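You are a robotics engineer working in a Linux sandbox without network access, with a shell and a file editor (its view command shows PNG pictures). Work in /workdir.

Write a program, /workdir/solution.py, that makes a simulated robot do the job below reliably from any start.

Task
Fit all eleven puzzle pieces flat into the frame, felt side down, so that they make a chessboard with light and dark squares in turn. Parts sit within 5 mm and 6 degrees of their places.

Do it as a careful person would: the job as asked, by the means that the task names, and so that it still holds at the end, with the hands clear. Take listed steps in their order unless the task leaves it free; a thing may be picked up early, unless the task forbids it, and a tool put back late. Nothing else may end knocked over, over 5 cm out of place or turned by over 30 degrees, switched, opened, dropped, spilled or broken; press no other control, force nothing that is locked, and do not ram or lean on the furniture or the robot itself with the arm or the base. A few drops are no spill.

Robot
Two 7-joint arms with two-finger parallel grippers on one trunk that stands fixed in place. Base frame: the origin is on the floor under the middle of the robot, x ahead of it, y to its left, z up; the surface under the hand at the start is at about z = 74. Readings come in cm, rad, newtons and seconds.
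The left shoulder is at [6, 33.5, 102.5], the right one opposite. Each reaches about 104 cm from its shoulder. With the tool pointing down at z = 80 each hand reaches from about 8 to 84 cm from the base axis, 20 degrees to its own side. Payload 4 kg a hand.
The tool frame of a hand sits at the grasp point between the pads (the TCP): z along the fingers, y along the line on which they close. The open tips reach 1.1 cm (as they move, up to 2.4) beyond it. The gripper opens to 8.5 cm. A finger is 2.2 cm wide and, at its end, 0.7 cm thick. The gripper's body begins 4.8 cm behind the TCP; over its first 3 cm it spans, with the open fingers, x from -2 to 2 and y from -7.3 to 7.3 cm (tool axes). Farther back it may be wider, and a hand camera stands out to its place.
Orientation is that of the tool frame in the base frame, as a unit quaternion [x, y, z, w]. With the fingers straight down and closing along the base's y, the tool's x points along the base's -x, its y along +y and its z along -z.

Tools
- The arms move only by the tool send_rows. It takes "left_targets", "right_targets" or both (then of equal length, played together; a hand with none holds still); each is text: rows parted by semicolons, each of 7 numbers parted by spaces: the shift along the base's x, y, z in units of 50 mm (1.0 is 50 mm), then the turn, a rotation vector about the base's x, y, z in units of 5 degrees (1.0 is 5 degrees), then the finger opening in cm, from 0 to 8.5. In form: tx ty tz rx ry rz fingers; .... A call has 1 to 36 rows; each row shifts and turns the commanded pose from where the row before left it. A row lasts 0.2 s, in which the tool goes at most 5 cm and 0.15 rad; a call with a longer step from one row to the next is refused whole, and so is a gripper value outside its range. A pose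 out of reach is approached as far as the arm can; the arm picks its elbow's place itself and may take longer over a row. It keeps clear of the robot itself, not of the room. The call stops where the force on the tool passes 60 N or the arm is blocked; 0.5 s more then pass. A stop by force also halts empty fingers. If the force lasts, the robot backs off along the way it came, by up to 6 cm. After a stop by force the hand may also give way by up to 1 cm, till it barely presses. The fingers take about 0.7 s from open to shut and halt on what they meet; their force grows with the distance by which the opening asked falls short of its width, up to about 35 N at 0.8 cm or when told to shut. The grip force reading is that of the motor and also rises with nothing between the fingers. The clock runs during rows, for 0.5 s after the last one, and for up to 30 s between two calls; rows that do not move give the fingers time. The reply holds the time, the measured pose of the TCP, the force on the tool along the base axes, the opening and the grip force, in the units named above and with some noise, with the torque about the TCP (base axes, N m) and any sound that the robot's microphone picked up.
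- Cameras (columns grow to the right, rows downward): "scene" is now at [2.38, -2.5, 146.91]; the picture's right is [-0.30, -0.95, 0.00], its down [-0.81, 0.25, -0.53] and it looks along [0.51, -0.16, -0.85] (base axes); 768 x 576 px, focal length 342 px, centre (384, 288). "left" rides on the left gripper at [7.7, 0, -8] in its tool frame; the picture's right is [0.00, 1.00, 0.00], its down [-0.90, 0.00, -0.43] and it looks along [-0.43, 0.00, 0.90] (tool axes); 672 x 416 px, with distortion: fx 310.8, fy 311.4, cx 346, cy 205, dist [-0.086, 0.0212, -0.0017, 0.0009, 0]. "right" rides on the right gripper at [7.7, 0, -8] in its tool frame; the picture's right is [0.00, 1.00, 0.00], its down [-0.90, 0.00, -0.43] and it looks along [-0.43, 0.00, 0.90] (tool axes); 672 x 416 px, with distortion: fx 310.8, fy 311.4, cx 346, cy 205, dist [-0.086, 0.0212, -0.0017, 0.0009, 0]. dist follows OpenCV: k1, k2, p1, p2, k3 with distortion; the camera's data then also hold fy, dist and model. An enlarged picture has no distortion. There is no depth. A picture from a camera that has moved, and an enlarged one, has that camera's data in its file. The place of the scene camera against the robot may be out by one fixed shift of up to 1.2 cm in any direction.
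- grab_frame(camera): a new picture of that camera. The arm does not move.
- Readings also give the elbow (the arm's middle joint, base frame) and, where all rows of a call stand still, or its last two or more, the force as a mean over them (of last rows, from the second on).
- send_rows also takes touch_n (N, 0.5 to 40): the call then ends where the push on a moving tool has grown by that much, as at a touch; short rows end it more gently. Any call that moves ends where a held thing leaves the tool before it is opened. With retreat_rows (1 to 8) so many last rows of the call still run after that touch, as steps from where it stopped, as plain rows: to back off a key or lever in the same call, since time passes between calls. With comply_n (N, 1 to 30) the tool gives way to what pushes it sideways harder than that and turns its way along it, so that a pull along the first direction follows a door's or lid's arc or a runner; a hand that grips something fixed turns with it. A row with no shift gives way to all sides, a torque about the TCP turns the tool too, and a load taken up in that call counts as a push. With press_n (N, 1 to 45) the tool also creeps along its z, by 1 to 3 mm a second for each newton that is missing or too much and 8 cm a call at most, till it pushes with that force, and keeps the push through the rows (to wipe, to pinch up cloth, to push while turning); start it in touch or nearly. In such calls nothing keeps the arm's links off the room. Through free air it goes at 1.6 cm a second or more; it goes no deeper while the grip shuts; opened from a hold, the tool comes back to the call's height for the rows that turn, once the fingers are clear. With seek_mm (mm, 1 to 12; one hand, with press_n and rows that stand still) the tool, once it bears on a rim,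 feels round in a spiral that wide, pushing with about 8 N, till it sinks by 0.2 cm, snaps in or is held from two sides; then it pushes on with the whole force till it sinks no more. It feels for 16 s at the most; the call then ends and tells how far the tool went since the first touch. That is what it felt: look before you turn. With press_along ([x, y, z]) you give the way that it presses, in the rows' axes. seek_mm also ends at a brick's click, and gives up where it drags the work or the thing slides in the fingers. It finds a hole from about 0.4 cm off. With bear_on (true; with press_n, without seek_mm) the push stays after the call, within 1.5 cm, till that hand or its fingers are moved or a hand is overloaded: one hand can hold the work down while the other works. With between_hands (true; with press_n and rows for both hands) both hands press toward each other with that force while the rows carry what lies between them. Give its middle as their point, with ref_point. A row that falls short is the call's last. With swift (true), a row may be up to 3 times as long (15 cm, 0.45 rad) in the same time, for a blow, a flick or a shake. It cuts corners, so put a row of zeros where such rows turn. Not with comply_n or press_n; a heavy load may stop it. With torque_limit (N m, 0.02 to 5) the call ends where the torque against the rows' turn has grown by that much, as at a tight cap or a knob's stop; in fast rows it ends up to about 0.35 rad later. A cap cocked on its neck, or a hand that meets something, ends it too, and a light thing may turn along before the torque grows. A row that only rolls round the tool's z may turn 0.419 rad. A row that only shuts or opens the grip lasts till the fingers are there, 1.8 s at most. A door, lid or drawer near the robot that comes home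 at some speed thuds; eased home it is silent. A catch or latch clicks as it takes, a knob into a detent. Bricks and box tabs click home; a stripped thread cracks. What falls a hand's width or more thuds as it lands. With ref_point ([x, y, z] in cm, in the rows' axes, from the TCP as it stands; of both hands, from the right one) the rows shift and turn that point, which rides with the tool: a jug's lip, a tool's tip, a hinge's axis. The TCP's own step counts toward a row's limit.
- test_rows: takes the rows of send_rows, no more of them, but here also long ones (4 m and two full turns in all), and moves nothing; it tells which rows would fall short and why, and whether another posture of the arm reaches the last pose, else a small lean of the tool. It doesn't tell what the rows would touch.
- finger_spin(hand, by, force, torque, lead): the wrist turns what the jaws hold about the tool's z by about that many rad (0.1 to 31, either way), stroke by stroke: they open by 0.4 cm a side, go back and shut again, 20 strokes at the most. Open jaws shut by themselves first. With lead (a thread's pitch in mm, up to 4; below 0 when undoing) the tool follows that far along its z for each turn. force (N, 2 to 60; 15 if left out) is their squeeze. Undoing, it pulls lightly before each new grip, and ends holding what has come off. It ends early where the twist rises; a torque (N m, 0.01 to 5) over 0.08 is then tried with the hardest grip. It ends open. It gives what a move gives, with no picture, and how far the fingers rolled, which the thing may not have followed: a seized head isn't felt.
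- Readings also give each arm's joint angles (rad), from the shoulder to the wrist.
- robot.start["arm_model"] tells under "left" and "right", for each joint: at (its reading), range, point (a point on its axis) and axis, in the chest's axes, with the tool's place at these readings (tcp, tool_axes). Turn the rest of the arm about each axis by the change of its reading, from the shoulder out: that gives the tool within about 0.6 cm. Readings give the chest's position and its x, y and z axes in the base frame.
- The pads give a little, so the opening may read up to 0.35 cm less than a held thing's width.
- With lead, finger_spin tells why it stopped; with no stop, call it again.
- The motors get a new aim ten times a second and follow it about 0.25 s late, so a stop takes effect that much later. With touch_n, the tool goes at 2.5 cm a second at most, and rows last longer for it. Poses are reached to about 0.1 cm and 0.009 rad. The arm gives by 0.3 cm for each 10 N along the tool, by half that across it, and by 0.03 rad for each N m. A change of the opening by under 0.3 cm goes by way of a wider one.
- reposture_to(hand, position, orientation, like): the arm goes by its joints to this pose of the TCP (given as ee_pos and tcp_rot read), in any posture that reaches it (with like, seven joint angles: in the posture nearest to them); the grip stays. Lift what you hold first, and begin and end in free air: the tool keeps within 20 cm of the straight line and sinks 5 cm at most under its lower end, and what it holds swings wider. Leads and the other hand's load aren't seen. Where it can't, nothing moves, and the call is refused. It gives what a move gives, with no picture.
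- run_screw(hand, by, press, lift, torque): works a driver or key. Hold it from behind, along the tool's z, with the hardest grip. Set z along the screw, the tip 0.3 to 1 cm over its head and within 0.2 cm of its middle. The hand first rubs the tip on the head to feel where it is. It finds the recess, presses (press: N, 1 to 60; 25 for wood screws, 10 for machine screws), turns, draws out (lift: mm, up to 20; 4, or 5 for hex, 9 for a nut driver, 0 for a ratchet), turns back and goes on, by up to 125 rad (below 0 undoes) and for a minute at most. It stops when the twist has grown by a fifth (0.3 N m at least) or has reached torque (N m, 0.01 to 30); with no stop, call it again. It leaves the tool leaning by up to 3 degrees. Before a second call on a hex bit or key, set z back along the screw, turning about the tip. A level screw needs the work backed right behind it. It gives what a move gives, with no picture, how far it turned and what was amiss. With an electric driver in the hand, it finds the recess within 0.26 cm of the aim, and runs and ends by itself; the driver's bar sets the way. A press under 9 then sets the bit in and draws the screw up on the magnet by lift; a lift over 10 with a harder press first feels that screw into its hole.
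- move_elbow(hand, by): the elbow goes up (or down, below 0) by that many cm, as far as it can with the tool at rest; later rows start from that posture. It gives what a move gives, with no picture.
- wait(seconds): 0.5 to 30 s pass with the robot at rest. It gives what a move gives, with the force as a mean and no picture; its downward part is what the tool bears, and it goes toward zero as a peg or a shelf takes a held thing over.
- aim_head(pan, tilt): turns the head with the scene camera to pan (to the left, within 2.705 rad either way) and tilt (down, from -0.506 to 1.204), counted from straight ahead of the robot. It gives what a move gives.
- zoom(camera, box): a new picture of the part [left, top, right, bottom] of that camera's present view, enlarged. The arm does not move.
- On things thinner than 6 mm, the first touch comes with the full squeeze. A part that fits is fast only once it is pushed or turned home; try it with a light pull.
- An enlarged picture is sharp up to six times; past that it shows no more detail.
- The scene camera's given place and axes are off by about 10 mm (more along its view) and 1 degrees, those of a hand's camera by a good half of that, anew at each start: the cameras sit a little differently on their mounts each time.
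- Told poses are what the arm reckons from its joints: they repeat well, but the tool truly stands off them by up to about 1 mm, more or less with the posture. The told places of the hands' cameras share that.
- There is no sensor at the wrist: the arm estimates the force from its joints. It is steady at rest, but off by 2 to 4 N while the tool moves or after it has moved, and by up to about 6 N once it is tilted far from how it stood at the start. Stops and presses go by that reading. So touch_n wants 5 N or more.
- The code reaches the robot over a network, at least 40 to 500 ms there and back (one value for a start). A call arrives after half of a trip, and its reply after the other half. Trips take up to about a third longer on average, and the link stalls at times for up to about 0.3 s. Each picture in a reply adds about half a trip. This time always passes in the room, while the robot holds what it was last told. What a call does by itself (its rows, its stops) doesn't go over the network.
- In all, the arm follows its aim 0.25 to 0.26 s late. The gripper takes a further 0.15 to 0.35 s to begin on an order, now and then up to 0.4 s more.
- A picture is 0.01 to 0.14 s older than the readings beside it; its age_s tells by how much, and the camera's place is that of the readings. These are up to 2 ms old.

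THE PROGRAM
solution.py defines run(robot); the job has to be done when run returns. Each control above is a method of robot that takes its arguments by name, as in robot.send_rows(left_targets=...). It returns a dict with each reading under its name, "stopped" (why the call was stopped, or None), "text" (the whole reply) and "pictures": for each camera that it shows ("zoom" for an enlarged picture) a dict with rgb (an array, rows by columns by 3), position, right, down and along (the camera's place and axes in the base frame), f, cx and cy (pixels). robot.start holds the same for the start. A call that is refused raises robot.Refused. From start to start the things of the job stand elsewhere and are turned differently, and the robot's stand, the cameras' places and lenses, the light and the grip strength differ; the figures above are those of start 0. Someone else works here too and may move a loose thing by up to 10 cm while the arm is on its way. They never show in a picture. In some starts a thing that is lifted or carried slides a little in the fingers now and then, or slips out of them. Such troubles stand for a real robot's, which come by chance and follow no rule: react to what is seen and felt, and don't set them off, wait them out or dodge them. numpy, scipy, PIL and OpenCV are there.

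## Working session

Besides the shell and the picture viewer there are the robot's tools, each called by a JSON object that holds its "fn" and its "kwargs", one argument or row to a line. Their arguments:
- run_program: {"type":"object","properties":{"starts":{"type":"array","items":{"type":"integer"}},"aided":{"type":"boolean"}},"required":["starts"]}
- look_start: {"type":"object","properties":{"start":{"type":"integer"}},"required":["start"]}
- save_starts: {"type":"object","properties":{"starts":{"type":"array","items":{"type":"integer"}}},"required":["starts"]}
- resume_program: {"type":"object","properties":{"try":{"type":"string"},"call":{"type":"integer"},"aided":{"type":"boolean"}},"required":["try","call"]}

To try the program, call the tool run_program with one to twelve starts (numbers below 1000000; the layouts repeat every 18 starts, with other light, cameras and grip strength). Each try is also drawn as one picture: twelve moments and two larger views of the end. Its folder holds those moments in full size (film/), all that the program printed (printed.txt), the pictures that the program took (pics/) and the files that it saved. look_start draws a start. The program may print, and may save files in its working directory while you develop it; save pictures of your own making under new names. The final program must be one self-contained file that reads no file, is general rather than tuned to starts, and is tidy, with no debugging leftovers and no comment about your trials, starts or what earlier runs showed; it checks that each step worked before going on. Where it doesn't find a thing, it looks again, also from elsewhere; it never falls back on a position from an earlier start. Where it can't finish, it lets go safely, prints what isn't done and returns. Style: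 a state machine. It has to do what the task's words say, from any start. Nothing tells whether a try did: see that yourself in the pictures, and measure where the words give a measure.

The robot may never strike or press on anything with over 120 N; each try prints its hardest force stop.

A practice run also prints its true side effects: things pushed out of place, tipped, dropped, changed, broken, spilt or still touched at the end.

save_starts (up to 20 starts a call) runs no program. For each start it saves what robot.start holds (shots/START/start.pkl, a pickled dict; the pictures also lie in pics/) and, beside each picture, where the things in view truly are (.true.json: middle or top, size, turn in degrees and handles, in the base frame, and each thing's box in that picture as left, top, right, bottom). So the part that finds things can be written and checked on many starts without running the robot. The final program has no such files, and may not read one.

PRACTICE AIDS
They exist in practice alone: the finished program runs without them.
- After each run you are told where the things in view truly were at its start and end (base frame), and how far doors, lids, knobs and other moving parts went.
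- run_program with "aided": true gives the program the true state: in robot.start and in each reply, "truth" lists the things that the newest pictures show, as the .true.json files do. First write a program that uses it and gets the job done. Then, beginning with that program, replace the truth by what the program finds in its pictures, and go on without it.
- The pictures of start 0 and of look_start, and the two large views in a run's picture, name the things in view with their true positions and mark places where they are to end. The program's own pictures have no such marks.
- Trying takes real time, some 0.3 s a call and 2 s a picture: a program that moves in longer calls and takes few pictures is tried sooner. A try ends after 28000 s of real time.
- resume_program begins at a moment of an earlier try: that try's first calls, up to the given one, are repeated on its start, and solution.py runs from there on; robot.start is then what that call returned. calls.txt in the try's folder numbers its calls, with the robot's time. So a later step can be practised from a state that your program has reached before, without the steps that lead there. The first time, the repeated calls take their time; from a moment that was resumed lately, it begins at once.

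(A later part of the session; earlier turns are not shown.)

```bash
cd /workdir && cat src/c_arm.py src/d_world.py src/e_plan.py
```

```text
# ------------------------------------------------------------------------------------- arms

NO_WAY = 100.0                      # the cost of what cannot be done
ROWS_PER_CALL = 36


def glide(start, goal, turn=0.0, swing=0.0, count=25):
    """Poses from start to goal that go round the vertical by turn.

    With swing 0 the TCP goes straight, with swing 1 the wrist does.
    """
    shares = np.linspace(0, 1, count)[:, None]
    rest = Rotation.from_rotvec(-turn * UP) * Rotation.from_matrix(goal[:3, :3] @ start[:3, :3].T)
    turns = Rotation.from_rotvec(shares * turn * UP) * Rotation.from_rotvec(shares * rest.as_rotvec())
    axes, straight = turns.as_matrix() @ start[:3, :3], start + shares[..., None] * (goal - start)
    return make_pose(axes, straight[:, :3, 3] + swing * WRIST * (axes[:, :, 2] - straight[:, :3, 2]) * (1, 1, 0))


def paced(path, step, turn=0.13):
    """Poses along a path, at most a step and a turn apart, and closer at both ends."""
    rotations, positions = Rotation.from_matrix(path[:, :3, :3]), path[:, :3, 3]
    efforts = np.maximum(np.linalg.norm(np.diff(positions, axis=0), axis=1) / step,
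                         (rotations[1:] * rotations[:-1].inv()).magnitude() / turn)
    marks = np.r_[0, np.cumsum(efforts + 1e-6)]
    speeds = np.r_[0.4, np.ones(int(marks[-1] + 0.2)), 0.4]
    at = np.minimum(np.r_[0, np.cumsum(speeds)] / speeds.sum() * marks[-1], marks[-1])
    return make_pose(Slerp(marks, rotations)(at).as_matrix(),
                     np.column_stack([np.interp(at, marks, values) for values in positions.T]))


def viewpoint(point, distance, yaw, lean):
    """The tool pose in which the hand's camera looks at a point."""
    axes = tool_axes(yaw, lean)
    return make_pose(axes, point - axes @ (CAMERA_AT + distance * CAMERA_ALONG))


class Arm:
    """One arm: what it reaches, how it moves and what its camera sees."""

    def __init__(self, robot, side):
        self.robot, self.side = robot, side
        sign = 1 if side == "left" else -1
        self.shoulder = np.array(robot.start["chest position"]) + (6, 33.5 * sign, 0)
        self.rest = make_pose(tool_axes(26 * DEG * sign, 0), (40, 50 * sign, TABLE_Z + 34))
        self.mount, self.calibrated, self.opening = np.eye(4), False, WIDE_OPEN
        self.read(robot.start)

    def read(self, reply):
        self.tool = make_pose(Rotation.from_quat(reply[f"{self.side}_tcp_rot"]).as_matrix(), reply[f"{self.side}_ee_pos"])
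        self.width, self.stopped = reply[f"{self.side}_grip_width"], reply["stopped"]

    def posture(self, tools):
        """The wrist's distance from the shoulder, its bend and its roll, with the elbow up."""
        way = tools[..., :3, 3] - WRIST * tools[..., :3, 2] - self.shoulder
        distance, ahead = np.linalg.norm(way, axis=-1), unit(way)
        cosine = np.clip((distance ** 2 + FOREARM ** 2 - UPPER_ARM ** 2) / (2 * distance * FOREARM), -1, 1)[..., None]
        forearm = cosine * ahead - np.sqrt(1 - cosine ** 2) * unit(UP - ahead * ahead[..., 2:])
        x, y, z = np.einsum("...i,...ij->j...", forearm, tools[..., :3, :3])
        return distance, np.arccos(np.clip(z, -1, 1)), np.arctan2(y, x)

    def strain(self, tools):
        """How near the arm comes to its limits in each pose; NO_WAY and more beyond them."""
        distance, bend, roll = self.posture(tools)
        nearness = np.array([(distance - 66) / 6, (34 - distance) / 7, (bend - 1.7) / 0.2,
                             (0.75 - bend) / 0.35, (abs(roll) - 2.3) / 0.5])
        return np.sum(1.5 * np.clip(nearness, 0, 2) ** 2 + NO_WAY * (nearness > 1), axis=0)

    def rows(self, path):
        shifts = np.diff(path[:, :3, 3], axis=0) / 5
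        turns = Rotation.from_matrix(path[1:, :3, :3] @ np.swapaxes(path[:-1, :3, :3], 1, 2)).as_rotvec() / (5 * DEG)
        return [" ".join(f"{value:.5f}" for value in (*shift, *turn, self.opening)) for shift, turn in zip(shifts, turns)]

    def reaches(self, path):
        """Whether the robot itself finds a path from the present pose in reach."""
        rows = ";".join(self.rows(np.array([self.tool, *path])))
        return "fall short" not in self.robot.test_rows(**{f"{self.side}_targets": rows})["text"]

    def send(self, rows, **options):
        for first in range(0, len(rows), ROWS_PER_CALL):
            text = ";".join(rows[first:first + ROWS_PER_CALL])
            self.read(self.robot.send_rows(**{f"{self.side}_targets": text}, **options))
            if self.stopped:
                return False
        return True

    def follow(self, path, step=4.0, **options):
        """Go along the poses and come to rest; tells whether the whole way was made."""
        poses = paced(np.array([self.tool, *path]), step)
        done = self.send(self.rows(np.array([*poses, poses[-1]])), **options)
        return done and mismatch(self.tool, poses[-1])[0] < 0.6

    def move(self, goal, step=2.5):
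        return self.follow([goal], step)

    def feel(self, goal, force=6.0, step=0.15):
        """Creep toward a pose; tells whether it was reached without a touch."""
        return self.follow([goal], step, touch_n=force)

    def settle(self, goal):
        """Go to a nearby pose as exactly as the arm can."""
        for _ in range(3):
            distance, angle = mismatch(self.tool, goal)
            if distance + 3 * angle < 0.035:
                break
            if not self.move(goal, 1.0):
                return False
        return True

    def lift(self, height):
        return self.move(raised(self.tool, height), 1.5)

    def set_fingers(self, opening):
        self.opening = float(np.clip(opening, 0, WIDE_OPEN))
        self.send(self.rows(np.array([self.tool] * 2)))

    def holds(self, grip):
        return self.opening < grip.width and abs(self.width + 0.1 - grip.width) < 0.5

    def straighten(self):
        """Go to the resting pose by the joints, with the elbow up."""
        self.read(self.robot.reposture_to(hand=self.side, position=self.rest[:3, 3].tolist(),
                                          orientation=Rotation.from_matrix(self.rest[:3, :3]).as_quat().tolist(),
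                                          like=[-0.45, 0.25, 0.0, 1.5, 0.0, 1.4, 0.0]))

    def look(self):
        height, width = self.robot.start["pictures"][self.side]["rgb"].shape[:2]
        picture = self.robot.zoom(camera=self.side, box=[0, 0, width, height])["pictures"]["zoom"]
        return View(picture, self.mount, [hand_boxes(self.tool, self.width)])


# -------------------------------------------------------------------------------- the table

FRAME_EDGES = frame_edges()
FRAME_BOX = np.array([[(-FRAME_OUT, -FRAME_OUT, 0), (FRAME_OUT, FRAME_OUT, RIM)]])
MAP_STEP, MAP_MIDDLE, MAP_COUNT = 0.25, np.array([55.0, -8.0]), 290
TALL = 60.0


def box_corners(box, margin=0.0):
    return np.array(list(product(*zip(box[0] - margin, box[1] + margin))))


def map_index(points):
    """Column and row of the maps under each point."""
    return np.clip(np.rint((points[..., :2] - MAP_MIDDLE) / MAP_STEP) + MAP_COUNT, 0, 2 * MAP_COUNT).astype(np.int32)


def map_values(image, points):
    index = map_index(points)
    return image[index[..., 1], index[..., 0]]


def widened(image, margin):
    size = 2 * int(round(margin / MAP_STEP)) + 1
    return cv2.dilate(image, cv2.getStructuringElement(cv2.MORPH_ELLIPSE, (size, size)))


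class World:
    """What is known of the table: the frame, the pieces and whatever else stands there."""

    def __init__(self):
        self.puzzle = Puzzle()
        self.shapes = self.puzzle.shapes
        self.table, self.frame = TABLE_Z, None
        self.loose = {}                 # poses in the base frame
        self.seated = {}                # poses in the puzzle frame
        self.clutter = np.zeros((2 * MAP_COUNT + 1,) * 2, np.float32)
        self.table_top = self.clutter > 0

    def poses(self):
        return {**self.loose, **{index: self.frame @ pose for index, pose in self.seated.items()}}

    def solids(self, without=None):
        return [(pose, self.shapes[index].boxes) for index, pose in self.poses().items() if index != without]

    def missing(self):
        return [index for index in range(len(self.shapes)) if index not in self.poses()]

    def over_frame(self, point, margin=0.0):
        return abs(place(np.linalg.inv(self.frame), point[None])[0, :2]).max() < FRAME_OUT + margin

    # Room to move.

    def map_clutter(self, view):
        """Heights of unknown things, from their outlines in a picture of the head camera."""
        grid = square_grid(MAP_MIDDLE, self.table, MAP_COUNT, MAP_STEP)
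        known = view.table.astype(np.uint8)
        for pose, boxes in [(self.frame, FRAME_BOX), *self.solids()]:
            for box in boxes:
                cv2.fillConvexPoly(known, cv2.convexHull(view.project(place(pose, box_corners(box, 0.9))).astype(np.int32)), 1)
        known = cv2.morphologyEx(known, cv2.MORPH_CLOSE, np.ones((5, 5), np.uint8))
        self.table_top = view.sample(table_outline(view), grid) > 0.5
        standing = distance_transform_edt(self.table_top) * MAP_STEP > 1.5
        self.clutter[:] = 0
        heights = (0, 1, 2, 3, 4, 5, 6, 8, 10, 14, 20, TALL)
        for low, high in zip(heights, heights[1:]):
            standing &= view.sample(known, grid + low * UP) < 0.5
            self.clutter[standing] = high
        points = grid[self.table_top][:, :2].astype(np.float32)
        yaw = wrap(cv2.minAreaRect(points)[2] * DEG, 90 * DEG)
        ahead = np.array([np.cos(yaw), np.sin(yaw)])
        self.clutter[grid[..., :2] @ ahead > (points @ ahead).max()] = TALL        # a wall may stand behind the table

    def relief(self, without=None):
        """A map of heights over the table."""
        relief = np.zeros_like(self.clutter)
        for half, height in ((FRAME_OUT, RIM), (FRAME_IN, FLOOR)):
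            corners = place(self.frame, half * np.array([(1, 1, 0), (-1, 1, 0), (-1, -1, 0), (1, -1, 0)]))
            cv2.fillConvexPoly(relief, map_index(corners), height)
        cubes = [place(pose, box_corners(box)) for pose, boxes in self.solids(without) for box in boxes]
        for corners in sorted(cubes, key=lambda corners: corners[:, 2].max()):
            cv2.fillConvexPoly(relief, cv2.convexHull(map_index(corners)), corners[:, 2].max() - self.table)
        return np.maximum(relief, self.clutter)

    def room(self, relief, points):
        """The least height of each set of points over the relief."""
        return np.min(points[..., 2] - self.table - map_values(relief, points), axis=-1)

    def free_spots(self, without):
        """Places on the table with room for a piece and the fingers round it, and how much room."""
        taken = (self.relief(without) > 0) | widened((~self.table_top).astype(np.uint8), 3.0).astype(bool)
        room = distance_transform_edt(~taken)[::12, ::12] * MAP_STEP
        spots = square_grid(MAP_MIDDLE, self.table + THICK, MAP_COUNT, MAP_STEP)[::12, ::12]
        return spots[room > 6], room[room > 6]

    # Measuring.

    def find_frame(self, view, middle, radius, solids=()):
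        """Search a view for the frame, and keep the quarter turn that is nearest to the known one."""
        score, guess = match_frame(view, middle, self.table, radius, solids)
        fit = fit_pose(view, guess, FRAME_EDGES, FLAT, (1.0, 0.5, 0.3), solids)
        if score < 0.3 or fit.support < 0.3:
            return False
        known = 0.0 if self.frame is None else yaw_of(self.frame)
        self.frame = flat_pose(*fit.pose[:2, 3], self.table, known + wrap(yaw_of(fit.pose) - known, 90 * DEG))
        return True

    def see_board(self, view, solids=()):
        """Measure the frame and the pieces in it; gives the frame's pose as this view has it."""
        solids = [*solids, *((pose, self.shapes[index].boxes) for index, pose in self.loose.items())]
        rim = FRAME_EDGES[~hidden(place(self.frame, FRAME_EDGES[:, :3]), view.eye, self.solids())]
        pieces = [moved_edges(pose, self.shapes[index].light_edges) for index, pose in self.seated.items()]
        whole = fit_pose(view, self.frame, np.concatenate([rim, *pieces]), ON_TABLE, (0.7, 0.3, 0.1), solids)
        frame = fit_pose(view, whole.pose, rim, NEARBY, (0.2, 0.1), solids)
        if min(whole.support, frame.support) < 0.5:
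            return None
        for index, pose in self.seated.items():
            fit = fit_pose(view, frame.pose @ pose, self.shapes[index].light_edges, NEARBY, solids=solids)
            if fit.support > 0.6:
                self.seated[index] = flattened(between(frame.pose, fit.pose), SEAT)
        self.frame = flattened(frame.pose, self.table)
        return frame.pose

    def see_piece(self, view, index, guess, freedom, solids=()):
        """The pose of a piece near a guess, or None where the picture does not bear it out."""
        shape = self.shapes[index]
        fit = fit_pose(view, guess, shape.light_edges, freedom, (0.7, 0.4, 0.2, 0.1), solids)
        return fit if fit.support > 0.6 and len(fit.marks.points) >= 18 else None

    def find_on_table(self, view, index, point, radius, freedom=FLAT):
        """Search a view for a piece that lies flat on the table."""
        shape = self.shapes[index]
        score, guess = match_shapes(view, [shape], flat_pose(*point[:2], self.table + THICK), radius)[0]
        fit = fit_pose(view, guess, shape.edges, freedom, (0.6, 0.3, 0.1))
        return fit if score > 0.65 * len(shape.cells) and fit.support > 0.7 else None

    def find_anyhow(self, view, index, point, radius):
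        """Search a view for a piece that may lie on other things or lean on them."""
        fit = self.find_on_table(view, index, point, radius)
        if fit and fit.support > 0.85:
            return fit.pose
        shape, fits = self.shapes[index], []
        slopes = [np.zeros(3)] + [22 * DEG * np.array([np.cos(a), np.sin(a), 0]) for a in np.arange(8) * 45 * DEG]
        for height, slope in product((SEAT, SEAT + THICK), slopes):
            guess = match_shapes(view, [shape], twist(np.r_[point[:2], self.table + height, slope]), radius)[0][1]
            fits.append(self.see_piece(view, index, guess, ANY_WAY))
        fits = [fit for fit in fits if fit and not self.overlaps(index, fit.pose)]
        return max(fits, key=lambda fit: fit.support * len(fit.marks.points)).pose if fits else None

    def overlaps(self, index, pose):
        """Whether a pose would put a piece inside something else."""
        middles = place(pose, self.shapes[index].tops - THICK / 2 * UP)
        return self.room(self.relief(index) * (self.clutter == 0), middles) < 0

    def sort_pieces(self, sightings):
        """Tell which piece lies at which spot on the table, given each spot with a view of it."""
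        self.loose = {index: pose for index, pose in self.loose.items() if self.over_frame(pose[:3, 3], 2.0)}
        wanted = self.missing()
        if not wanted or not sightings:
            return
        shapes = [self.shapes[index] for index in wanted]
        matches = [match_shapes(view, shapes, flat_pose(*spot), 3.0) for spot, view in sightings]
        scores = np.array([[score for score, _ in row] for row in matches])
        for row, column in zip(*linear_sum_assignment(-scores)):
            fit = fit_pose(sightings[row][1], matches[row][column][1], shapes[column].edges, FLAT)
            if scores[row, column] > 0.65 * len(shapes[column].cells) and fit.support > 0.55:
                self.loose[wanted[column]] = flattened(fit.pose, self.table + THICK)

    def rise(self, index, pose):
        """How far the highest square of a piece stands over the finished board, for a pose in the frame."""
        return place(pose, self.shapes[index].tops)[:, 2].max() - SEAT

    def over_place(self, index, pose):
        x, y, turn = self.puzzle.offset(index, pose)
        return np.hypot(x, y) < 0.35 and abs(turn) < 4 * DEG

    def forget(self, index):
        self.loose.pop(index, None)
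        self.seated.pop(index, None)

    def file(self, index, pose):
        """Enter a piece as seated or as loose, given its pose in the frame."""
        self.forget(index)
        if self.over_place(index, pose) and self.rise(index, pose) < 0.45:
            self.seated[index] = flattened(pose, SEAT)
        else:
            self.loose[index] = self.frame @ pose


# ---------------------------------------------------------------------------------- planning

Move = namedtuple("Move", "index arm number grip spot")     # without a spot, the piece goes into the frame

OPEN_BY, RELEASE_BY = 1.6, 0.8      # how much wider than the piece the fingers stand before and after a grip
HOVER = 4.5                         # over the grip, for the last look
CARRY = SEAT + THICK + 0.9          # top of a carried piece over the table
TIP_ROOM = 0.12                     # between the fingertips and what lies in the frame
NEW_GRIP = 4.0                      # the cost of setting a piece down to grip it anew
CALIBRATION_VIEWS = ((22, 0, 0), (15, -75, 18), (15, 0, -14), (15, 0, 7), (15, 75, 0))    # distance, yaw, lean


def roomy_hand(grip):
    return hand_points(grip.width, grip.width + OPEN_BY)


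class Planner:
    """Chooses the next piece, its arm and its grip, and the ways of the hands."""

    def __init__(self, world, arms):
        self.world, self.arms, self.puzzle = world, arms, world.puzzle
        self.failures = Counter()       # by piece, arm and grip
        self.tried_for_calibration = set()
        self.hands = [np.array([place(grip.tool, roomy_hand(grip)) for grip in shape.grips], np.float32)
                      for shape in world.shapes]
        self.rests = [self._rests(index) for index in range(len(world.shapes))]
        self.fitting = [self._fitting(index) for index in range(len(world.shapes))]

    def _rests(self, index):
        """For each grip, how far short of its seat the piece stays for fingers over each other piece and the rim."""
        shape, count = self.world.shapes[index], len(self.world.shapes)
        owners = np.full((16, 16), count)
        for (column, row), owner in self.puzzle.owner.items():
            owners[column + 4, row + 4] = owner
        tops = np.r_[np.full(count, SEAT), RIM]
        rests = np.zeros((len(shape.grips), count + 1), np.float32)
        for rest, grip in zip(rests, shape.grips):
            points = place(self.puzzle.slots[index] @ grip.tool,
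                           np.concatenate([finger_points(grip.width + extra) for extra in (0, RELEASE_BY)]))
            points = (points[points[:, 2] < SEAT + TIP_ROOM, None] + list(product((-0.2, 0.2), (-0.2, 0.2), (0,)))).reshape(-1, 3)
            under = owners[tuple(square_of(points).T + 4)]
            np.maximum.at(rest, under, tops[under] + TIP_ROOM - points[:, 2])
        rests[:, index] = 0
        return rests

    def _fitting(self, index):
        """The cost of fitting a piece in with each grip, for each set of pieces that lie in the frame."""
        drops = self.rests[index][None, :, -1]
        for rest in self.rests[index].T[:-1]:
            drops = np.concatenate([drops, np.maximum(drops, rest)])
        sets = np.arange(len(drops))
        closed = np.array([(self.puzzle.WALL in near) | (sets & sum(1 << k for k in near if k >= 0) > 0)
                           for near in (self.puzzle.neighbours(index, side) for side in SIDES)], np.float32)
        walls = closed[:2] + closed[2:]
        company = (0.7 * (walls == 2) + 0.5 * (walls == 0)).sum(0)
        open_sides = 4 - closed.sum(0)
        return (company[:, None] + drops * (3 + open_sides[:, None]) + 25 * np.maximum(drops - 1, 0)).astype(np.float32)

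    def drop(self, move):
        return self.rests[move.index][move.number, [*self.world.seated, -1]].max()

    def grip_costs(self, index, arm):
        grips = self.world.shapes[index].grips
        return np.array([grip.cost + 3 * self.failures[index, arm.side, tuple(grip.tool[:3, 0].round(1))] for grip in grips])

    def note_failure(self, move):
        self.failures[move.index, move.arm.side, tuple(move.grip.tool[:3, 0].round(1))] += 1

    def pick_costs(self, index):
        """For each arm, the cost of each grip on a piece where it lies."""
        world, pose = self.world, self.world.loose[index]
        relief, points = world.relief(index), place(pose, self.hands[index])
        crowding = (NO_WAY * (world.room(widened(relief, 0.25), points) < 0.1)
                    + 2.0 * (world.room(widened(relief, 1.25), points) < 0.1))
        tools = pose @ world.shapes[index].tools
        return {arm: crowding + self.grip_costs(index, arm) + np.maximum(arm.strain(tools), arm.strain(raised(tools, HOVER)))
                for arm in self.arms}

    def place_costs(self, index, frame):
        """For each arm, the cost of reaching a piece's place in the frame with each grip."""
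        tools = frame @ self.puzzle.slots[index] @ self.world.shapes[index].tools
        return {arm: np.maximum(arm.strain(tools), arm.strain(raised(tools, HOVER))) for arm in self.arms}

    def order(self, costs):
        """For each piece, the least cost of the whole rest of the job if it comes next."""
        least = {index: (self.fitting[index] + np.float32(cost)).min(1).tolist() for index, cost in costs.items()}
        done = sum(1 << index for index in self.world.seated)
        rest = {}

        def total(present, index):
            after = present | 1 << index
            if after not in rest:
                rest[after] = min((total(after, other) for other in least if not after >> other & 1), default=0.0)
            return least[index][present] + rest[after]

        return {index: total(done, index) for index in least}

    def options(self, frame, picks):
        """The cost of each piece's grips for each arm, taken at once or after a new grip, and the best order."""
        direct, later = {}, {}
        for index, pick in picks.items():
            reach = self.place_costs(index, frame)
            first = NEW_GRIP + min(cost.min() for cost in pick.values())
            direct[index] = np.array([pick[arm] + reach[arm] for arm in self.arms])
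            later[index] = np.array([first + self.grip_costs(index, arm) + reach[arm] for arm in self.arms])
        return direct, later, self.order({index: np.minimum(direct[index], later[index]).min(0) for index in picks})

    def choose_turn(self):
        """Turn the board in the frame to the quarter that is easiest to build."""
        picks = {index: self.pick_costs(index) for index in self.world.loose}
        frames = [self.world.frame @ flat_pose(0, 0, 0, k * 90 * DEG) for k in range(4)]
        self.world.frame = min(frames, key=lambda frame: min(self.options(frame, picks)[2].values()))

    def moves(self, favourite=None):
        """The moves that could come next, the best first."""
        world = self.world
        picks = {index: self.pick_costs(index) for index in world.loose}
        direct, later, totals = self.options(world.frame, picks)
        done = sum(1 << index for index in world.seated)
        for index in sorted(picks, key=lambda index: totals[index] - 1.0 * (index == favourite)):
            at_once, anew = direct[index] + self.fitting[index][done], later[index] + self.fitting[index][done]
            side, number = np.unravel_index(at_once.argmin(), at_once.shape)
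            staged = self.stage(index, picks[index], anew) if anew.min() < at_once.min() else None
            if staged:
                yield staged
            if at_once.min() < NO_WAY:
                yield Move(index, self.arms[side], number, world.shapes[index].grips[number], None)

    def spots(self, index, near):
        """Poses on the free parts of the table, and the cost of each for a piece that comes from nearby."""
        spots, room = self.world.free_spots(index)
        yaws = Rotation.from_rotvec(np.outer(np.arange(0, 360, 20) * DEG, UP)).as_matrix()
        costs = 2 * (1 - ramp(room, 6, 10)) + 0.03 * np.linalg.norm(spots - near[:3, 3], axis=1)
        return make_pose(np.tile(yaws, (len(spots), 1, 1)), np.repeat(spots, len(yaws), axis=0)), np.repeat(costs, len(yaws))

    def nearest_spot(self, move, pose):
        """Where to put a held piece that cannot go into the frame."""
        poses, costs = self.spots(move.index, pose)
        costs = costs + move.arm.strain(poses @ move.grip.tool) + abs(wrap(yaw_of(poses) - yaw_of(pose)))
        return poses[costs.argmin()] if len(poses) else flattened(pose, self.world.table + THICK)

    def stage(self, index, picks, finals):
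        """The move to a free spot from which the best final grip can be taken."""
        shape = self.world.shapes[index]
        side, final = np.unravel_index(finals.argmin(), finals.shape)
        poses, costs = self.spots(index, self.world.loose[index])
        if finals.min() >= NO_WAY or not len(poses):
            return None
        costs = costs + 2 * self.arms[side].strain(poses @ shape.tools[final])
        best = NO_WAY, None
        for arm in self.arms:
            for number in np.argsort(picks[arm])[:40:3]:
                totals = picks[arm][number] + costs + arm.strain(poses @ shape.tools[number])
                if totals.min() < best[0]:
                    best = totals.min(), Move(index, arm, number, shape.grips[number], poses[totals.argmin()])
        return best[1]

    def route(self, arm, start, goal, points, without=None):
        """The easiest way for a hand, and the points that ride with it, over everything on the table."""
        relief = widened(self.world.relief(without), 1.5)
        best = NO_WAY, None
        for way_round, swing in product((0, -1, 1), (0, 0.5, 1)):
            turn = wrap(yaw_of(goal) - yaw_of(start)) + 2 * np.pi * way_round
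            path = glide(start, goal, turn, swing)
            lift = max(0.7 - self.world.room(relief, place(path, points)).min(), 0)
            path = raised(path, lift)
            cost = (arm.strain(path[1:]).max() + NO_WAY * (abs(np.diff(arm.posture(path)[2])).max() > 1.5 or lift > 25)
                    + 0.5 * lift + 0.3 * abs(turn) + 0.5 * swing)
            if without is not None:
                cost += 5 * (1 - map_values(self.world.table_top, path[:, :3, 3]).min())
            if cost < best[0]:
                best = cost, path
        return best[1]

    def easiest(self, tools, costs):
        """The arm and the tool pose, out of several, that are least trouble."""
        totals = np.array([costs + arm.strain(tools) + 0.2 * abs(wrap(yaw_of(tools) - yaw_of(arm.tool)))
                           + 0.02 * np.linalg.norm(tools[:, :3, 3] - arm.tool[:3, 3], axis=1) for arm in self.arms])
        side, number = np.unravel_index(totals.argmin(), totals.shape)
        return self.arms[side], tools[number]

    def blocked(self, tools, points, margin=1.5):
        return NO_WAY * (self.world.room(widened(self.world.relief(), margin), place(tools, points)) < 1)

    def best_view(self, point, distance, avoid=None):
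        """How to look straight down on a point, with another heading than a given tool pose."""
        tools = np.array([viewpoint(point, distance, yaw * DEG, lean * DEG)
                          for yaw, lean in product(range(0, 360, 30), (25, 12, 0, 37))])
        costs = self.blocked(tools, hand_points(WIDE_OPEN)) + 2 * abs(tools[:, 2, 0] - np.sin(25 * DEG))
        if avoid is not None:
            costs += 4 * (abs(wrap(yaw_of(tools) - yaw_of(avoid))) < 70 * DEG)
        return self.easiest(tools, costs)

    def best_poke(self, point):
        """How to put the closed fingertips on a point."""
        axes = np.array([tool_axes(yaw * DEG, lean * DEG) for yaw, lean in product(range(0, 360, 30), (0, 12, 25, 35))])
        tools = make_pose(axes, point - tip_reach(0) * axes[:, :, 2] + PAD * axes[:, :, 0] * (axes[:, 2, :1] > 0.01))
        return self.easiest(tools, self.blocked(tools, body_points()) + 2 * tools[:, 2, 0])

    def calibration_views(self, arm):
        """The piece that an arm can look at most easily from several sides, and the tool poses for it."""
        views, costs = {}, {}
        for index, pose in self.world.loose.items():
            x, y, _ = pose[:3, 3] - arm.shoulder
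            views[index] = np.array([viewpoint(pose[:3, 3], distance, np.arctan2(y, x) + yaw * DEG, lean * DEG)
                                     for distance, yaw, lean in CALIBRATION_VIEWS])
            costs[index] = (np.max(arm.strain(views[index]) + self.blocked(views[index], hand_points(WIDE_OPEN), 3.0))
                            + 0.02 * abs(np.hypot(x, y) - 48) + 20 * (index in self.tried_for_calibration))
        index = min(costs, key=costs.get)
        return index, views[index]
```

```bash
cd /workdir && cat src/f_job.py; cat dev/tail.py
```

```text
# ----------------------------------------------------------------------------- state machine

State = Enum("State", "START SURVEY CALIBRATE FIND_FRAME PLAN APPROACH GRASP CARRY ALIGN INSERT RELEASE SET_DOWN "
                      "VERIFY PRESS SLIPPED SEARCH SWEEP INSPECT DONE")

HEAD_AIMS = ((-0.15, 0.98), (0.1, 0.9), (-0.45, 0.9))
ENTRY_TRIES = ((0, 0, 6), (0, 0, 10), (0.07, 0.07, 12), (-0.07, -0.07, 12), (0.07, -0.07, 12), (-0.07, 0.07, 12))
LIMITS = {State.SURVEY: 14, State.CALIBRATE: 8, State.FIND_FRAME: 10, State.PLAN: 120, State.SEARCH: 25,
          State.CARRY: 60, State.PRESS: 20, State.INSPECT: 8}


class GiveUp(Exception):
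    """The job cannot be finished."""


class Job:
    """Each state is a method that does one step, checks it and names the next state."""

    def __init__(self, robot):
        self.robot = robot
        self.arms = [Arm(robot, "left"), Arm(robot, "right")]
        self.world = World()
        self.planner = Planner(self.world, self.arms)
        self.visits = Counter()
        self.head_mount, self.anchors, self.surveyed = np.eye(4), [], None
        self.ready = False              # the cameras are calibrated and the board's turn is chosen
        self.move = self.arm = self.index = None
        self.held = None                # the pose of the held piece in the tool frame
        self.gripped = None             # the same, as of the grip or of the last slide
        self.board = None               # the frame's pose as the working hand last saw it
        self.last_seen = None           # the pose of the piece in work, while the world does not list it
        self.entries = 0
        self.swept = set()

    def run(self):
        state = State.START
        try:
            while state is not State.DONE:
                self.visits[state] += 1
                if self.visits[state] > LIMITS.get(state, np.inf):
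                    raise GiveUp(f"too many tries at {state.name}")
                state = getattr(self, state.name.lower())()
            print("All eleven pieces lie in the frame.")
        except (GiveUp, self.robot.Refused) as reason:
            left = [PATTERNS[index] for index in range(len(PATTERNS)) if index not in self.world.seated]
            print(f"Not finished ({reason}). Pieces not in the frame: {', '.join(left) or 'none, but not confirmed'}.")
        with suppress(self.robot.Refused, GiveUp):
            self.let_go()
            for arm in self.arms:
                self.park(arm)

    # Moving about.

    def go(self, arm, goal, points, step=4.0, without=None):
        """Take a hand to a pose over everything on the table."""
        path = self.planner.route(arm, arm.tool, goal, points, without)
        if path is None or not arm.reaches([*path, goal]):
            return False
        legs = [path[:1], path[1:], [goal]] if path[-1, 2, 3] > goal[2, 3] + 0.3 else [[*path[1:-1], goal]]
        return all(arm.follow(leg, step) for leg in legs)

    def park(self, arm):
        if mismatch(arm.tool, arm.rest)[0] < 2:
            return
        if not self.go(arm, arm.rest, hand_points(arm.opening)):
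            arm.lift(max(self.world.table + 22 - arm.tool[2, 3], 0))
            arm.straighten()

    def travel(self, arm, goal, opening=WIDE_OPEN):
        """Take an empty hand to a pose, with the other one out of the way."""
        for other in self.arms:
            if other is not arm:
                self.park(other)
        self.arm, arm.opening = arm, opening
        if self.go(arm, goal, hand_points(opening, arm.width)):
            return True
        self.park(arm)
        arm.straighten()
        return self.go(arm, goal, hand_points(opening))

    def look_down_on(self, point, distance, avoid=None):
        """A hand camera's view of a point, or None."""
        arm, tool = self.planner.best_view(point, distance, avoid)
        return arm.look() if self.travel(arm, tool) else None

    def load(self):
        """The points of the working hand and of the piece in it, in the tool frame."""
        return np.concatenate([hand_points(self.move.grip.width), place(self.held, self.world.shapes[self.index].corners)])

    def tool_for(self, pose):
        """The tool pose that brings the held piece to a pose."""
        return pose @ np.linalg.inv(self.held)

    def goal(self):
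        """Where the piece in work is carried to."""
        end = self.world.frame @ self.world.puzzle.slots[self.index] if self.move.spot is None else self.move.spot
        return flattened(end, self.world.table + CARRY)

    def see_held(self, view):
        """Measure how the piece sits in the fingers: as it was gripped, unless it has clearly slid."""
        world, tool = self.world, self.arm.tool
        pads = flat_pose(0, 0, tip_reach(self.move.grip.width) - 0.5)
        for angle in (0, -12, 12, -25, 25):
            guess = tool @ pads @ twist([0, 0, 0, 0, angle * DEG, 0]) @ between(pads, self.held)
            free = world.see_piece(view, self.index, guess, ANY_WAY)
            if free:
                change = untwist(between(tool @ self.gripped, free.pose))
                if np.any(abs(change) > 2.2 * np.hypot(free.spread, GRIPPED)):
                    self.gripped = between(tool, free.pose)
                fit = world.see_piece(view, self.index, tool @ self.gripped, GRIPPED) or free
                self.held = between(tool, fit.pose)
                return True
        return False

    def let_go(self):
        """Lower what the hand holds until it rests on something, and open the fingers."""
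        if self.held is None:
            return
        arm = self.arm
        if arm.holds(self.move.grip):
            lowest = place(arm.tool, self.load())[:, 2].min()
            arm.feel(raised(arm.tool, self.world.table - 0.3 - lowest), step=0.25)
        self.open_and_rise()

    def open_and_rise(self):
        arm = self.arm
        self.last_seen, self.held = arm.tool @ self.held, None
        arm.set_fingers(self.move.grip.width + RELEASE_BY)
        arm.lift(HOVER)

    def trouble(self):
        """The state that follows a step which failed with a piece in the hand."""
        if not self.arm.holds(self.move.grip):
            return State.SLIPPED
        self.planner.note_failure(self.move)
        if self.move.spot is not None:
            self.let_go()
            return State.SEARCH
        spot = self.planner.nearest_spot(self.move, self.arm.tool @ self.held)
        self.move = self.move._replace(spot=spot)
        return State.CARRY

    # Getting to know the table and the cameras.

    def start(self):
        for arm in self.arms:
            arm.straighten()
        return State.SURVEY

    def survey(self):
        """Find the frame, the loose pieces and the clutter with the head camera."""
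        world = self.world
        for arm in self.arms:
            self.park(arm)
        for pan, tilt in HEAD_AIMS:
            self.robot.aim_head(pan=pan, tilt=tilt)
            overview = View(self.robot.grab_frame(camera="scene")["pictures"]["scene"], self.head_mount)
            known = world.frame
            if not world.find_frame(overview, MAP_MIDDLE, 45):
                continue
            if self.anchors and mismatch(known, world.frame)[0] < 1.0 and mismatch(known, world.frame)[1] < 3 * DEG:
                world.frame = known
            spots = [spot for spot in light_spots(overview, world.table + THICK) if not world.over_frame(spot)]
            world.sort_pieces(self.close_ups(overview, spots))
            world.map_clutter(overview)
            if self.ready or not world.missing():
                break
        if world.frame is None or not (world.loose or self.ready):
            raise GiveUp("the frame and its pieces are not to be seen")
        if not self.anchors:
            self.surveyed = overview, world.frame, dict(world.loose)
            return State.CALIBRATE
        if not self.ready:
            self.planner.choose_turn()
            self.ready = True
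        return State.PLAN

    def close_ups(self, overview, spots):
        """Each spot with an enlarged picture that shows it whole."""
        views, sightings = [], []
        for spot in spots:
            area = spot + np.array(list(product((-5, 5), (-5, 5), (0,))))
            view = next((view for view in views if view.sees(area).all()), None)
            if view is None:
                picture = self.robot.zoom(camera="scene", box=box_round(overview, area, 4, 0.3))["pictures"]["zoom"]
                view = View(picture, self.head_mount)
                views.append(view)
            sightings.append((spot, view))
        return sightings

    def calibrate(self):
        """Look at one piece from several sides and touch it, for a camera's mount and the table's height."""
        world = self.world
        arm = next(arm for arm in self.arms if not arm.calibrated)
        index, tools = self.planner.calibration_views(arm)
        sightings, pose = [], world.loose[index]
        for tool in tools:
            view = arm.look() if self.travel(arm, tool) else None
            fit = view and world.find_on_table(view, index, pose[:3, 3], 5.0, LEVEL)
            if fit:
                sightings.append((view, fit))
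            elif not sightings:
                break
        if len(sightings) >= 4:
            _, pose, disagreement = solve_mount(sightings, world.table)
            top = self.touch(arm, pose, world.shapes[index]) if disagreement < 4 else None
            if top is not None:
                arm.mount, world.loose[index], _ = solve_mount(sightings, top - THICK)
                world.table = np.mean([top - THICK] + [world.table for other in self.arms if other.calibrated])
                arm.calibrated = True
                self.anchors.append((self.surveyed[2][index], world.loose[index]))
        self.planner.tried_for_calibration.add(index)
        return State.FIND_FRAME if all(arm.calibrated for arm in self.arms) else State.CALIBRATE

    def touch(self, arm, pose, shape):
        """The height of a piece's top, felt with the closed fingertips."""
        point = place(pose, shape.tops)[np.linalg.norm(shape.cells - shape.cells.mean(0), axis=1).argmin()]
        tool = make_pose(tool_axes(yaw_of(arm.tool), 0), point + tip_reach(0) * UP)
        if not self.travel(arm, raised(tool, HOVER), 0.0) or not arm.move(raised(tool, 1.5)):
            return None
        arm.feel(raised(tool, -1.3), step=0.1)
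        top = arm.tool[2, 3] - tip_reach(0) if arm.stopped else None
        arm.lift(HOVER)
        return top

    def find_frame(self):
        """Measure the frame with a hand camera, and correct the head camera by what the hands have measured."""
        world, tool = self.world, None
        for _ in range(3):
            view = self.look_down_on(world.frame[:3, 3], 27, tool)
            if view and world.find_frame(view, world.frame[:3, 3], 13) and world.see_board(view) is not None:
                self.anchors.append((self.surveyed[1], world.frame))
                break
            tool = self.arm.tool
        self.head_mount = solve_head_mount(self.surveyed[0], self.anchors)
        return State.SURVEY

    # Moving one piece.

    def plan(self):
        world = self.world
        unsought = [index for index in world.missing() if index not in self.swept]
        if unsought:
            self.index = unsought[0]
            return State.SWEEP
        if not world.loose:
            if world.missing():
                raise GiveUp("a piece is nowhere to be found")
            return State.INSPECT
        for _ in range(30):
            self.move = next(self.planner.moves(self.index), None)
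            if self.move is None:
                break
            self.index = self.move.index
            if self.carrying_way(world.loose[self.index]) is not None:
                return State.APPROACH
            self.planner.note_failure(self.move)
        raise GiveUp("no grip serves for the pieces that are left")

    def carrying_way(self, pose):
        index, arm, _, grip, _ = self.move
        points = np.concatenate([hand_points(grip.width), place(np.linalg.inv(grip.tool), self.world.shapes[index].corners)])
        lifted = raised(pose, max(self.world.table + CARRY - pose[2, 3], 0))
        return self.planner.route(arm, lifted @ grip.tool, self.goal() @ grip.tool, points, index)

    def approach(self):
        """Hover over the piece, see that it is still there, and try the whole way out."""
        world, (index, arm, _, grip, _) = self.world, self.move
        expected = world.loose[index]
        if not self.travel(arm, raised(expected @ grip.tool, HOVER), grip.width + OPEN_BY):
            self.planner.note_failure(self.move)
            return State.PLAN
        view = arm.look()
        if abs(expected[2, 3] - world.table - THICK) < 0.15 and slope_of(expected) < 2 * DEG:
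            fit = world.find_on_table(view, index, expected[:3, 3], 3.0)
        else:
            fit = world.see_piece(view, index, expected, ANY_WAY)
        if not fit:
            self.last_seen = world.loose.pop(index)
            return State.SEARCH
        world.loose[index] = fit.pose
        shift, turn = mismatch(expected, fit.pose)
        if shift > 1.0 or turn > 7 * DEG:
            return State.PLAN
        way = self.carrying_way(fit.pose)
        if way is None or not arm.reaches([fit.pose @ grip.tool, *way, raised(self.goal(), SEAT - CARRY) @ grip.tool]):
            self.planner.note_failure(self.move)
            return State.PLAN
        return State.GRASP

    def grasp(self):
        world, (index, arm, _, grip, _) = self.world, self.move
        tool = world.loose[index] @ grip.tool
        above = raised(tool, grip.depth + 0.4)
        down = arm.move(above) and arm.settle(above) and arm.feel(tool, step=0.2)
        self.held = self.gripped = np.linalg.inv(grip.tool)
        self.entries = 0
        pose = world.loose.pop(index)
        if down:
            arm.set_fingers(grip.width - 1.3)
        if not down or not arm.holds(grip):
            self.planner.note_failure(self.move)
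            arm.set_fingers(grip.width + OPEN_BY)
            arm.lift(HOVER)
            self.held, self.last_seen = None, pose
            return State.SEARCH
        arm.lift(max(world.table + CARRY - pose[2, 3], 1.0))
        return State.CARRY if arm.holds(grip) else State.SLIPPED

    def carry(self):
        arrived = self.go(self.arm, self.tool_for(self.goal()), self.load(), 2.5, self.index)
        if not arrived or not self.arm.holds(self.move.grip):
            return self.trouble()
        return State.ALIGN if self.move.spot is None else State.SET_DOWN

    def see_both(self):
        """Measure the held piece and the board in one picture; gives the piece's pose in the frame."""
        view = self.arm.look()
        if not self.see_held(view):
            return None
        piece = self.arm.tool @ self.held
        board = self.world.see_board(view, [(piece, self.world.shapes[self.index].boxes)])
        if board is None:
            return None
        self.board = board
        return between(board, piece)

    def align(self):
        """Bring the piece just over its place, level and with the widest gaps."""
        world, arm = self.world, self.arm
        corners = world.shapes[self.index].corners
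        for _ in range(5):
            pose = self.see_both()
            if pose is None:
                return self.refind_frame()
            entry, _ = world.puzzle.best_pose(self.index, world.seated, alone=True)
            entry = flat_pose(*ENTRY_TRIES[self.entries][:2], THICK + 0.35) @ entry
            error = np.linalg.norm((place(entry, corners) - place(pose, corners))[:, :2], axis=1).max()
            if not arm.settle(self.tool_for(self.board @ entry)) or not arm.holds(self.move.grip):
                return self.trouble()
            if error < 0.2:
                return State.INSERT
        return self.trouble()

    def refind_frame(self):
        """Look for the frame from higher up, with the piece in the hand."""
        world, arm = self.world, self.arm
        known = world.frame
        if arm.holds(self.move.grip) and arm.lift(10) and arm.holds(self.move.grip):
            solids = [(arm.tool @ self.held, world.shapes[self.index].boxes)]
            if world.find_frame(arm.look(), known[:3, 3], 13, solids) and mismatch(known, world.frame)[0] > 0.3:
                return State.CARRY
        self.move = self.move._replace(spot=None)
        return self.trouble()

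    def insert(self):
        """Lower the piece between its neighbours as far as the fingers allow, and slide it home."""
        world, arm, drop = self.world, self.arm, self.planner.drop(self.move)
        start = arm.tool
        height = between(self.board, arm.tool @ self.held)[2, 3] - SEAT
        arm.feel(raised(start, max(drop, 0.15) - height), ENTRY_TRIES[self.entries][2])
        if not arm.holds(self.move.grip):
            return State.SLIPPED
        pose = self.see_both()
        if pose is None or world.rise(self.index, pose) > max(drop, 0.15) + 0.3:
            self.entries += 1
            arm.move(raised(start, 0.5), 1.0)
            return State.ALIGN if self.entries < len(ENTRY_TRIES) and arm.holds(self.move.grip) else self.trouble()
        home = self.board @ world.puzzle.best_pose(self.index, world.seated)[0]
        if arm.feel(self.tool_for(raised(home, max(drop, 0.15))), step=0.1) and not drop:
            arm.feel(self.tool_for(raised(home, -0.05)), step=0.08)
        return State.RELEASE

    def release(self):
        self.open_and_rise()
        return State.VERIFY

    def set_down(self):
        """Put the piece level on a free spot of the table."""
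        arm = self.arm
        self.see_held(arm.look())
        arm.move(self.tool_for(raised(self.move.spot, THICK + 0.4)))
        self.let_go()
        if abs(self.last_seen[2, 3] - self.move.spot[2, 3]) > 0.4:
            return State.SEARCH
        self.world.loose[self.index] = flattened(self.last_seen, self.world.table + THICK)
        return State.PLAN

    def verify(self):
        """See that the piece lies flat in its place."""
        world, index = self.world, self.index
        view = self.arm.look()
        board = world.see_board(view, [(self.last_seen, world.shapes[index].boxes)])
        if board is None:
            return State.SEARCH
        guess = between(board, self.last_seen)
        fit = (world.see_piece(view, index, board @ flattened(guess, SEAT), RESTING)
               or world.see_piece(view, index, self.last_seen, ANY_WAY))
        if not fit:
            return State.SEARCH
        pose = between(board, fit.pose)
        world.file(index, pose)
        if index in world.seated:
            print(f"Piece {PATTERNS[index]} is in place, {len(world.seated)} of {len(PATTERNS)}.")
        elif world.over_place(index, pose) and world.rise(index, pose) < 1.4:
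            return State.PRESS
        return State.PLAN

    # Putting things right.

    def press(self):
        """Press the highest square of a piece that stands proud of its place."""
        world = self.world
        self.last_seen = world.loose[self.index]
        tops = place(self.last_seen, world.shapes[self.index].tops)
        arm, tool = self.planner.best_poke(tops[tops[:, 2].argmax()])
        if self.travel(arm, raised(tool, HOVER), 0.0) and arm.move(raised(tool, 0.5)):
            arm.feel(raised(tool, world.table + SEAT - 0.3 - tops[:, 2].max()), 14)
            arm.lift(HOVER)
            arm.set_fingers(WIDE_OPEN)
        world.forget(self.index)
        return State.VERIFY

    def slipped(self):
        print(f"Piece {PATTERNS[self.index]} slipped out of the fingers.")
        self.last_seen, self.held = self.arm.tool @ self.held, None
        self.arm.lift(HOVER)
        return State.SEARCH

    def seek(self, point, radius, avoid=None):
        """Look down on a point for the piece in work."""
        world = self.world
        view = self.look_down_on(point, 23, avoid)
        if view is None:
            return False
        if world.over_frame(point, 8):
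            world.see_board(view)
        pose = world.find_anyhow(view, self.index, point, radius)
        if pose is not None:
            world.file(self.index, between(world.frame, pose))
        return pose is not None

    def search(self):
        """Look round where the piece was last seen, from two sides, and then all over the table."""
        point = np.r_[self.last_seen[:2, 3], self.world.table + THICK]
        if self.seek(point, 12) or self.seek(point, 12, self.arm.tool):
            return State.PLAN
        return State.SURVEY

    def sweep(self):
        """Go over the frame and the table with the hand cameras for a piece that the head camera does not show."""
        world = self.world
        grid = square_grid(MAP_MIDDLE, world.table + THICK, 2, 22).reshape(-1, 3)
        points = sorted(grid[map_values(world.table_top, grid)], key=lambda point: np.linalg.norm(point - world.frame[:3, 3]))
        if not any(self.seek(point, 13) for point in [world.frame[:3, 3] + SEAT * UP, *points]):
            self.swept.add(self.index)
        return State.PLAN

    def inspect(self):
        """Measure every piece of the finished board once more."""
        world = self.world
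        view = self.look_down_on(world.frame[:3, 3] + SEAT * UP, 21)
        if view is None or world.see_board(view) is None and not world.find_frame(view, world.frame[:3, 3], 13):
            return State.SURVEY
        board = world.see_board(view)
        for self.index, pose in list(world.seated.items()):
            fit = board is not None and world.see_piece(view, self.index, board @ pose, RESTING)
            if not fit:
                self.last_seen = world.frame @ world.seated.pop(self.index)
                return State.SEARCH
            world.file(self.index, between(board, fit.pose))
            if self.index not in world.seated:
                return State.PRESS if world.over_place(self.index, between(board, fit.pose)) else State.PLAN
        return State.DONE


def run(robot):
    Job(robot).run()


# ===== development logging (not part of the final program) =====
import pickle as _pk, time as _time, traceback as _tb
np.set_printoptions(precision=2, suppress=True, linewidth=220)
_LOG = []
_F = []
def _log(*a):
    _F.append(' '.join(str(x) for x in a))
class _Rec:
    def __init__(s, robot):
        s._r = robot; s.start = robot.start; s.Refused = robot.Refused; s.truth = robot.start.get('truth'); s.n = 0; s.last = robot.start
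        _LOG.append(('start', {}, robot.start))
    def __getattr__(s, name):
        def call(**k):
            s.n += 1
            try:
                r = getattr(s._r, name)(**k)
            except s.Refused as e:
                _log('   !! refused', s.n, name, e); _LOG.append((name, k, 'REFUSED ' + str(e))); raise
            q = dict(r)
            q['pictures'] = {c: {**p, 'rgb': cv2.imencode('.png', np.asarray(p['rgb']))[1].tobytes()} for c, p in (r.get('pictures') or {}).items()}
            _LOG.append((name, k, q))
            if r.get('truth'): s.truth = r['truth']
            if 'left_ee_pos' in r: s.last = r
            extra = [l for l in r['text'].split('\n') if l.strip() and not l.startswith(('left_', 'right_', 'chest', 'head', 'clock')) and 'joints allow' not in l]
            if name == 'test_rows':
                if 'fall short' in r['text']: _log('   !! test', s.n, r['text'][:260])
            elif name in ('send_rows', 'reposture_to') and (r['stopped'] or extra):
                side = 'left' if 'left_targets' in k or k.get('hand') == 'left' else 'right'
                _log('   #', s.n, name, 'z%.2f' % r[side + '_ee_pos'][2], 'F', r[side + '_contact_force'], 'g', r[side + '_grip_width'], str(r['stopped'])[:110], str(extra)[:200] if not r['stopped'] else str([e for e in extra if 'sound' in e.lower() or 'hear' in e.lower()]))
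            return r
        return call
def _ps(p):
    return '(%.2f %.2f %.2f y%.1f s%.1f)' % (*p[:3, 3], yaw_of(p) / DEG, slope_of(p) / DEG)
def _off(w, i, p):
    o = w.puzzle.offset(i, p); return '[%+.2f %+.2f %+.1fd z%+.2f s%.1f]' % (o[0], o[1], o[2] / DEG, p[2, 3] - SEAT, slope_of(p) / DEG)
def _wrap(cls, name, after):
    f = getattr(cls, name)
    def g(self, *a, **k):
        r = f(self, *a, **k); after(self, r, *a, **k); return r
    setattr(cls, name, g)
def _truth(job, i):
    ts = [t for t in (job.robot.truth or []) if t['name'] == 'puzzle piece']
    p = job.world.poses().get(i)
    if not ts or p is None: return ''
    t = min(ts, key=lambda t: np.linalg.norm(np.array(t['centre'][:2]) - p[:2, 3]))
    return 'truth %s y%s t%s' % (t['centre'], t['yaw'], t['tilt'])
_T0 = _time.time()
def _state(name):
    f = getattr(Job, name)
    def g(self):
        n0 = self.robot.n
        r = f(self); w = self.world; x = ''
        if name == 'plan' and r is State.APPROACH:
            m = self.move; x = 'piece %d %s w%.1f lean%.0f depth%.2f drop%.2f spot %s at %s' % (m.index, m.arm.side, m.grip.width, m.grip.lean / DEG, m.grip.depth, self.planner.drop(m), m.spot is not None and _ps(m.spot), _ps(w.loose[m.index]))
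        elif name in ('approach', 'search', 'sweep', 'set_down') and self.index in w.poses(): x = _ps(w.poses()[self.index]) + ' ' + _truth(self, self.index)
        elif name == 'survey': x = 'frame %s missing %s' % (_ps(w.frame), w.missing())
        elif name == 'calibrate': x = 'table %.3f ' % w.table + ' '.join(str(untwist(a.mount) * [1, 1, 1, 57.3, 57.3, 57.3]) for a in self.arms)
        elif name == 'find_frame': x = _ps(w.frame) + ' head ' + str(untwist(self.head_mount) * [1, 1, 1, 57.3, 57.3, 57.3])
        elif name in ('verify', 'inspect'): x = ' '.join('%d:%+.2f,%+.2f,%+.1f' % (i, *(w.puzzle.offset(i, p) * [1, 1, 57.3])) for i, p in w.seated.items()) + ' ' + _truth(self, self.index)
        if name in ('approach', 'carry'):
            a = self.arm; x += ' q %s model %s' % (np.array(self.robot.last[a.side + '_joint angles']), np.array(a.posture(a.tool)))
        if name == 'grasp': x = 'width %.2f' % self.arm.width
        _log('%s->%s calls %d-%d t%.0f r%.0f' % (name.upper(), r.name, n0 + 1, self.robot.n, self.robot.last['clock'], _time.time() - _T0), x)
        return r
    setattr(Job, name, g)
for _s in State:
    if _s is not State.DONE: _state(_s.name.lower())
_wrap(Job, 'see_both', lambda j, r: _log('   both', j.robot.n, r is not None and _off(j.world, j.index, r), 'inhand', untwist(j.move.grip.tool @ j.held) * [1, 1, 1, 57.3, 57.3, 57.3], 'board', j.board is not None and _ps(j.board)))
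_wrap(World, 'file', lambda w, r, i, p: _log('   file', i, _off(w, i, p), i in w.seated))
_wrap(Puzzle, 'best_pose', lambda z, r, i, seated, alone=False: _log('   best', 'alone' if alone else 'all', z.offset(i, r[0]) * [1, 1, 57.3], 'gap %.3f' % r[1]))
_wrap(Arm, 'settle', lambda a, r, goal: _log('   settle err', (a.tool[:3, 3] - goal[:3, 3]), '%.2fd' % (mismatch(a.tool, goal)[1] / DEG)))
_sm = solve_mount
def solve_mount(s, t):
    r = _sm(s, t); _log('   mount', len(s), untwist(r[0]) * [1, 1, 1, 57.3, 57.3, 57.3], _ps(r[1]), 'worst %.1f' % r[2]); return r
def run(robot):
    try:
        Job(_Rec(robot)).run()
    except Exception:
        _log(_tb.format_exc()); print(_tb.format_exc()[-500:])
    finally:
        open('dev_log.txt', 'w').write('\n'.join(_F) + '\n')
        _pk.dump(_LOG, open('dev_log.pkl', 'wb'))
```

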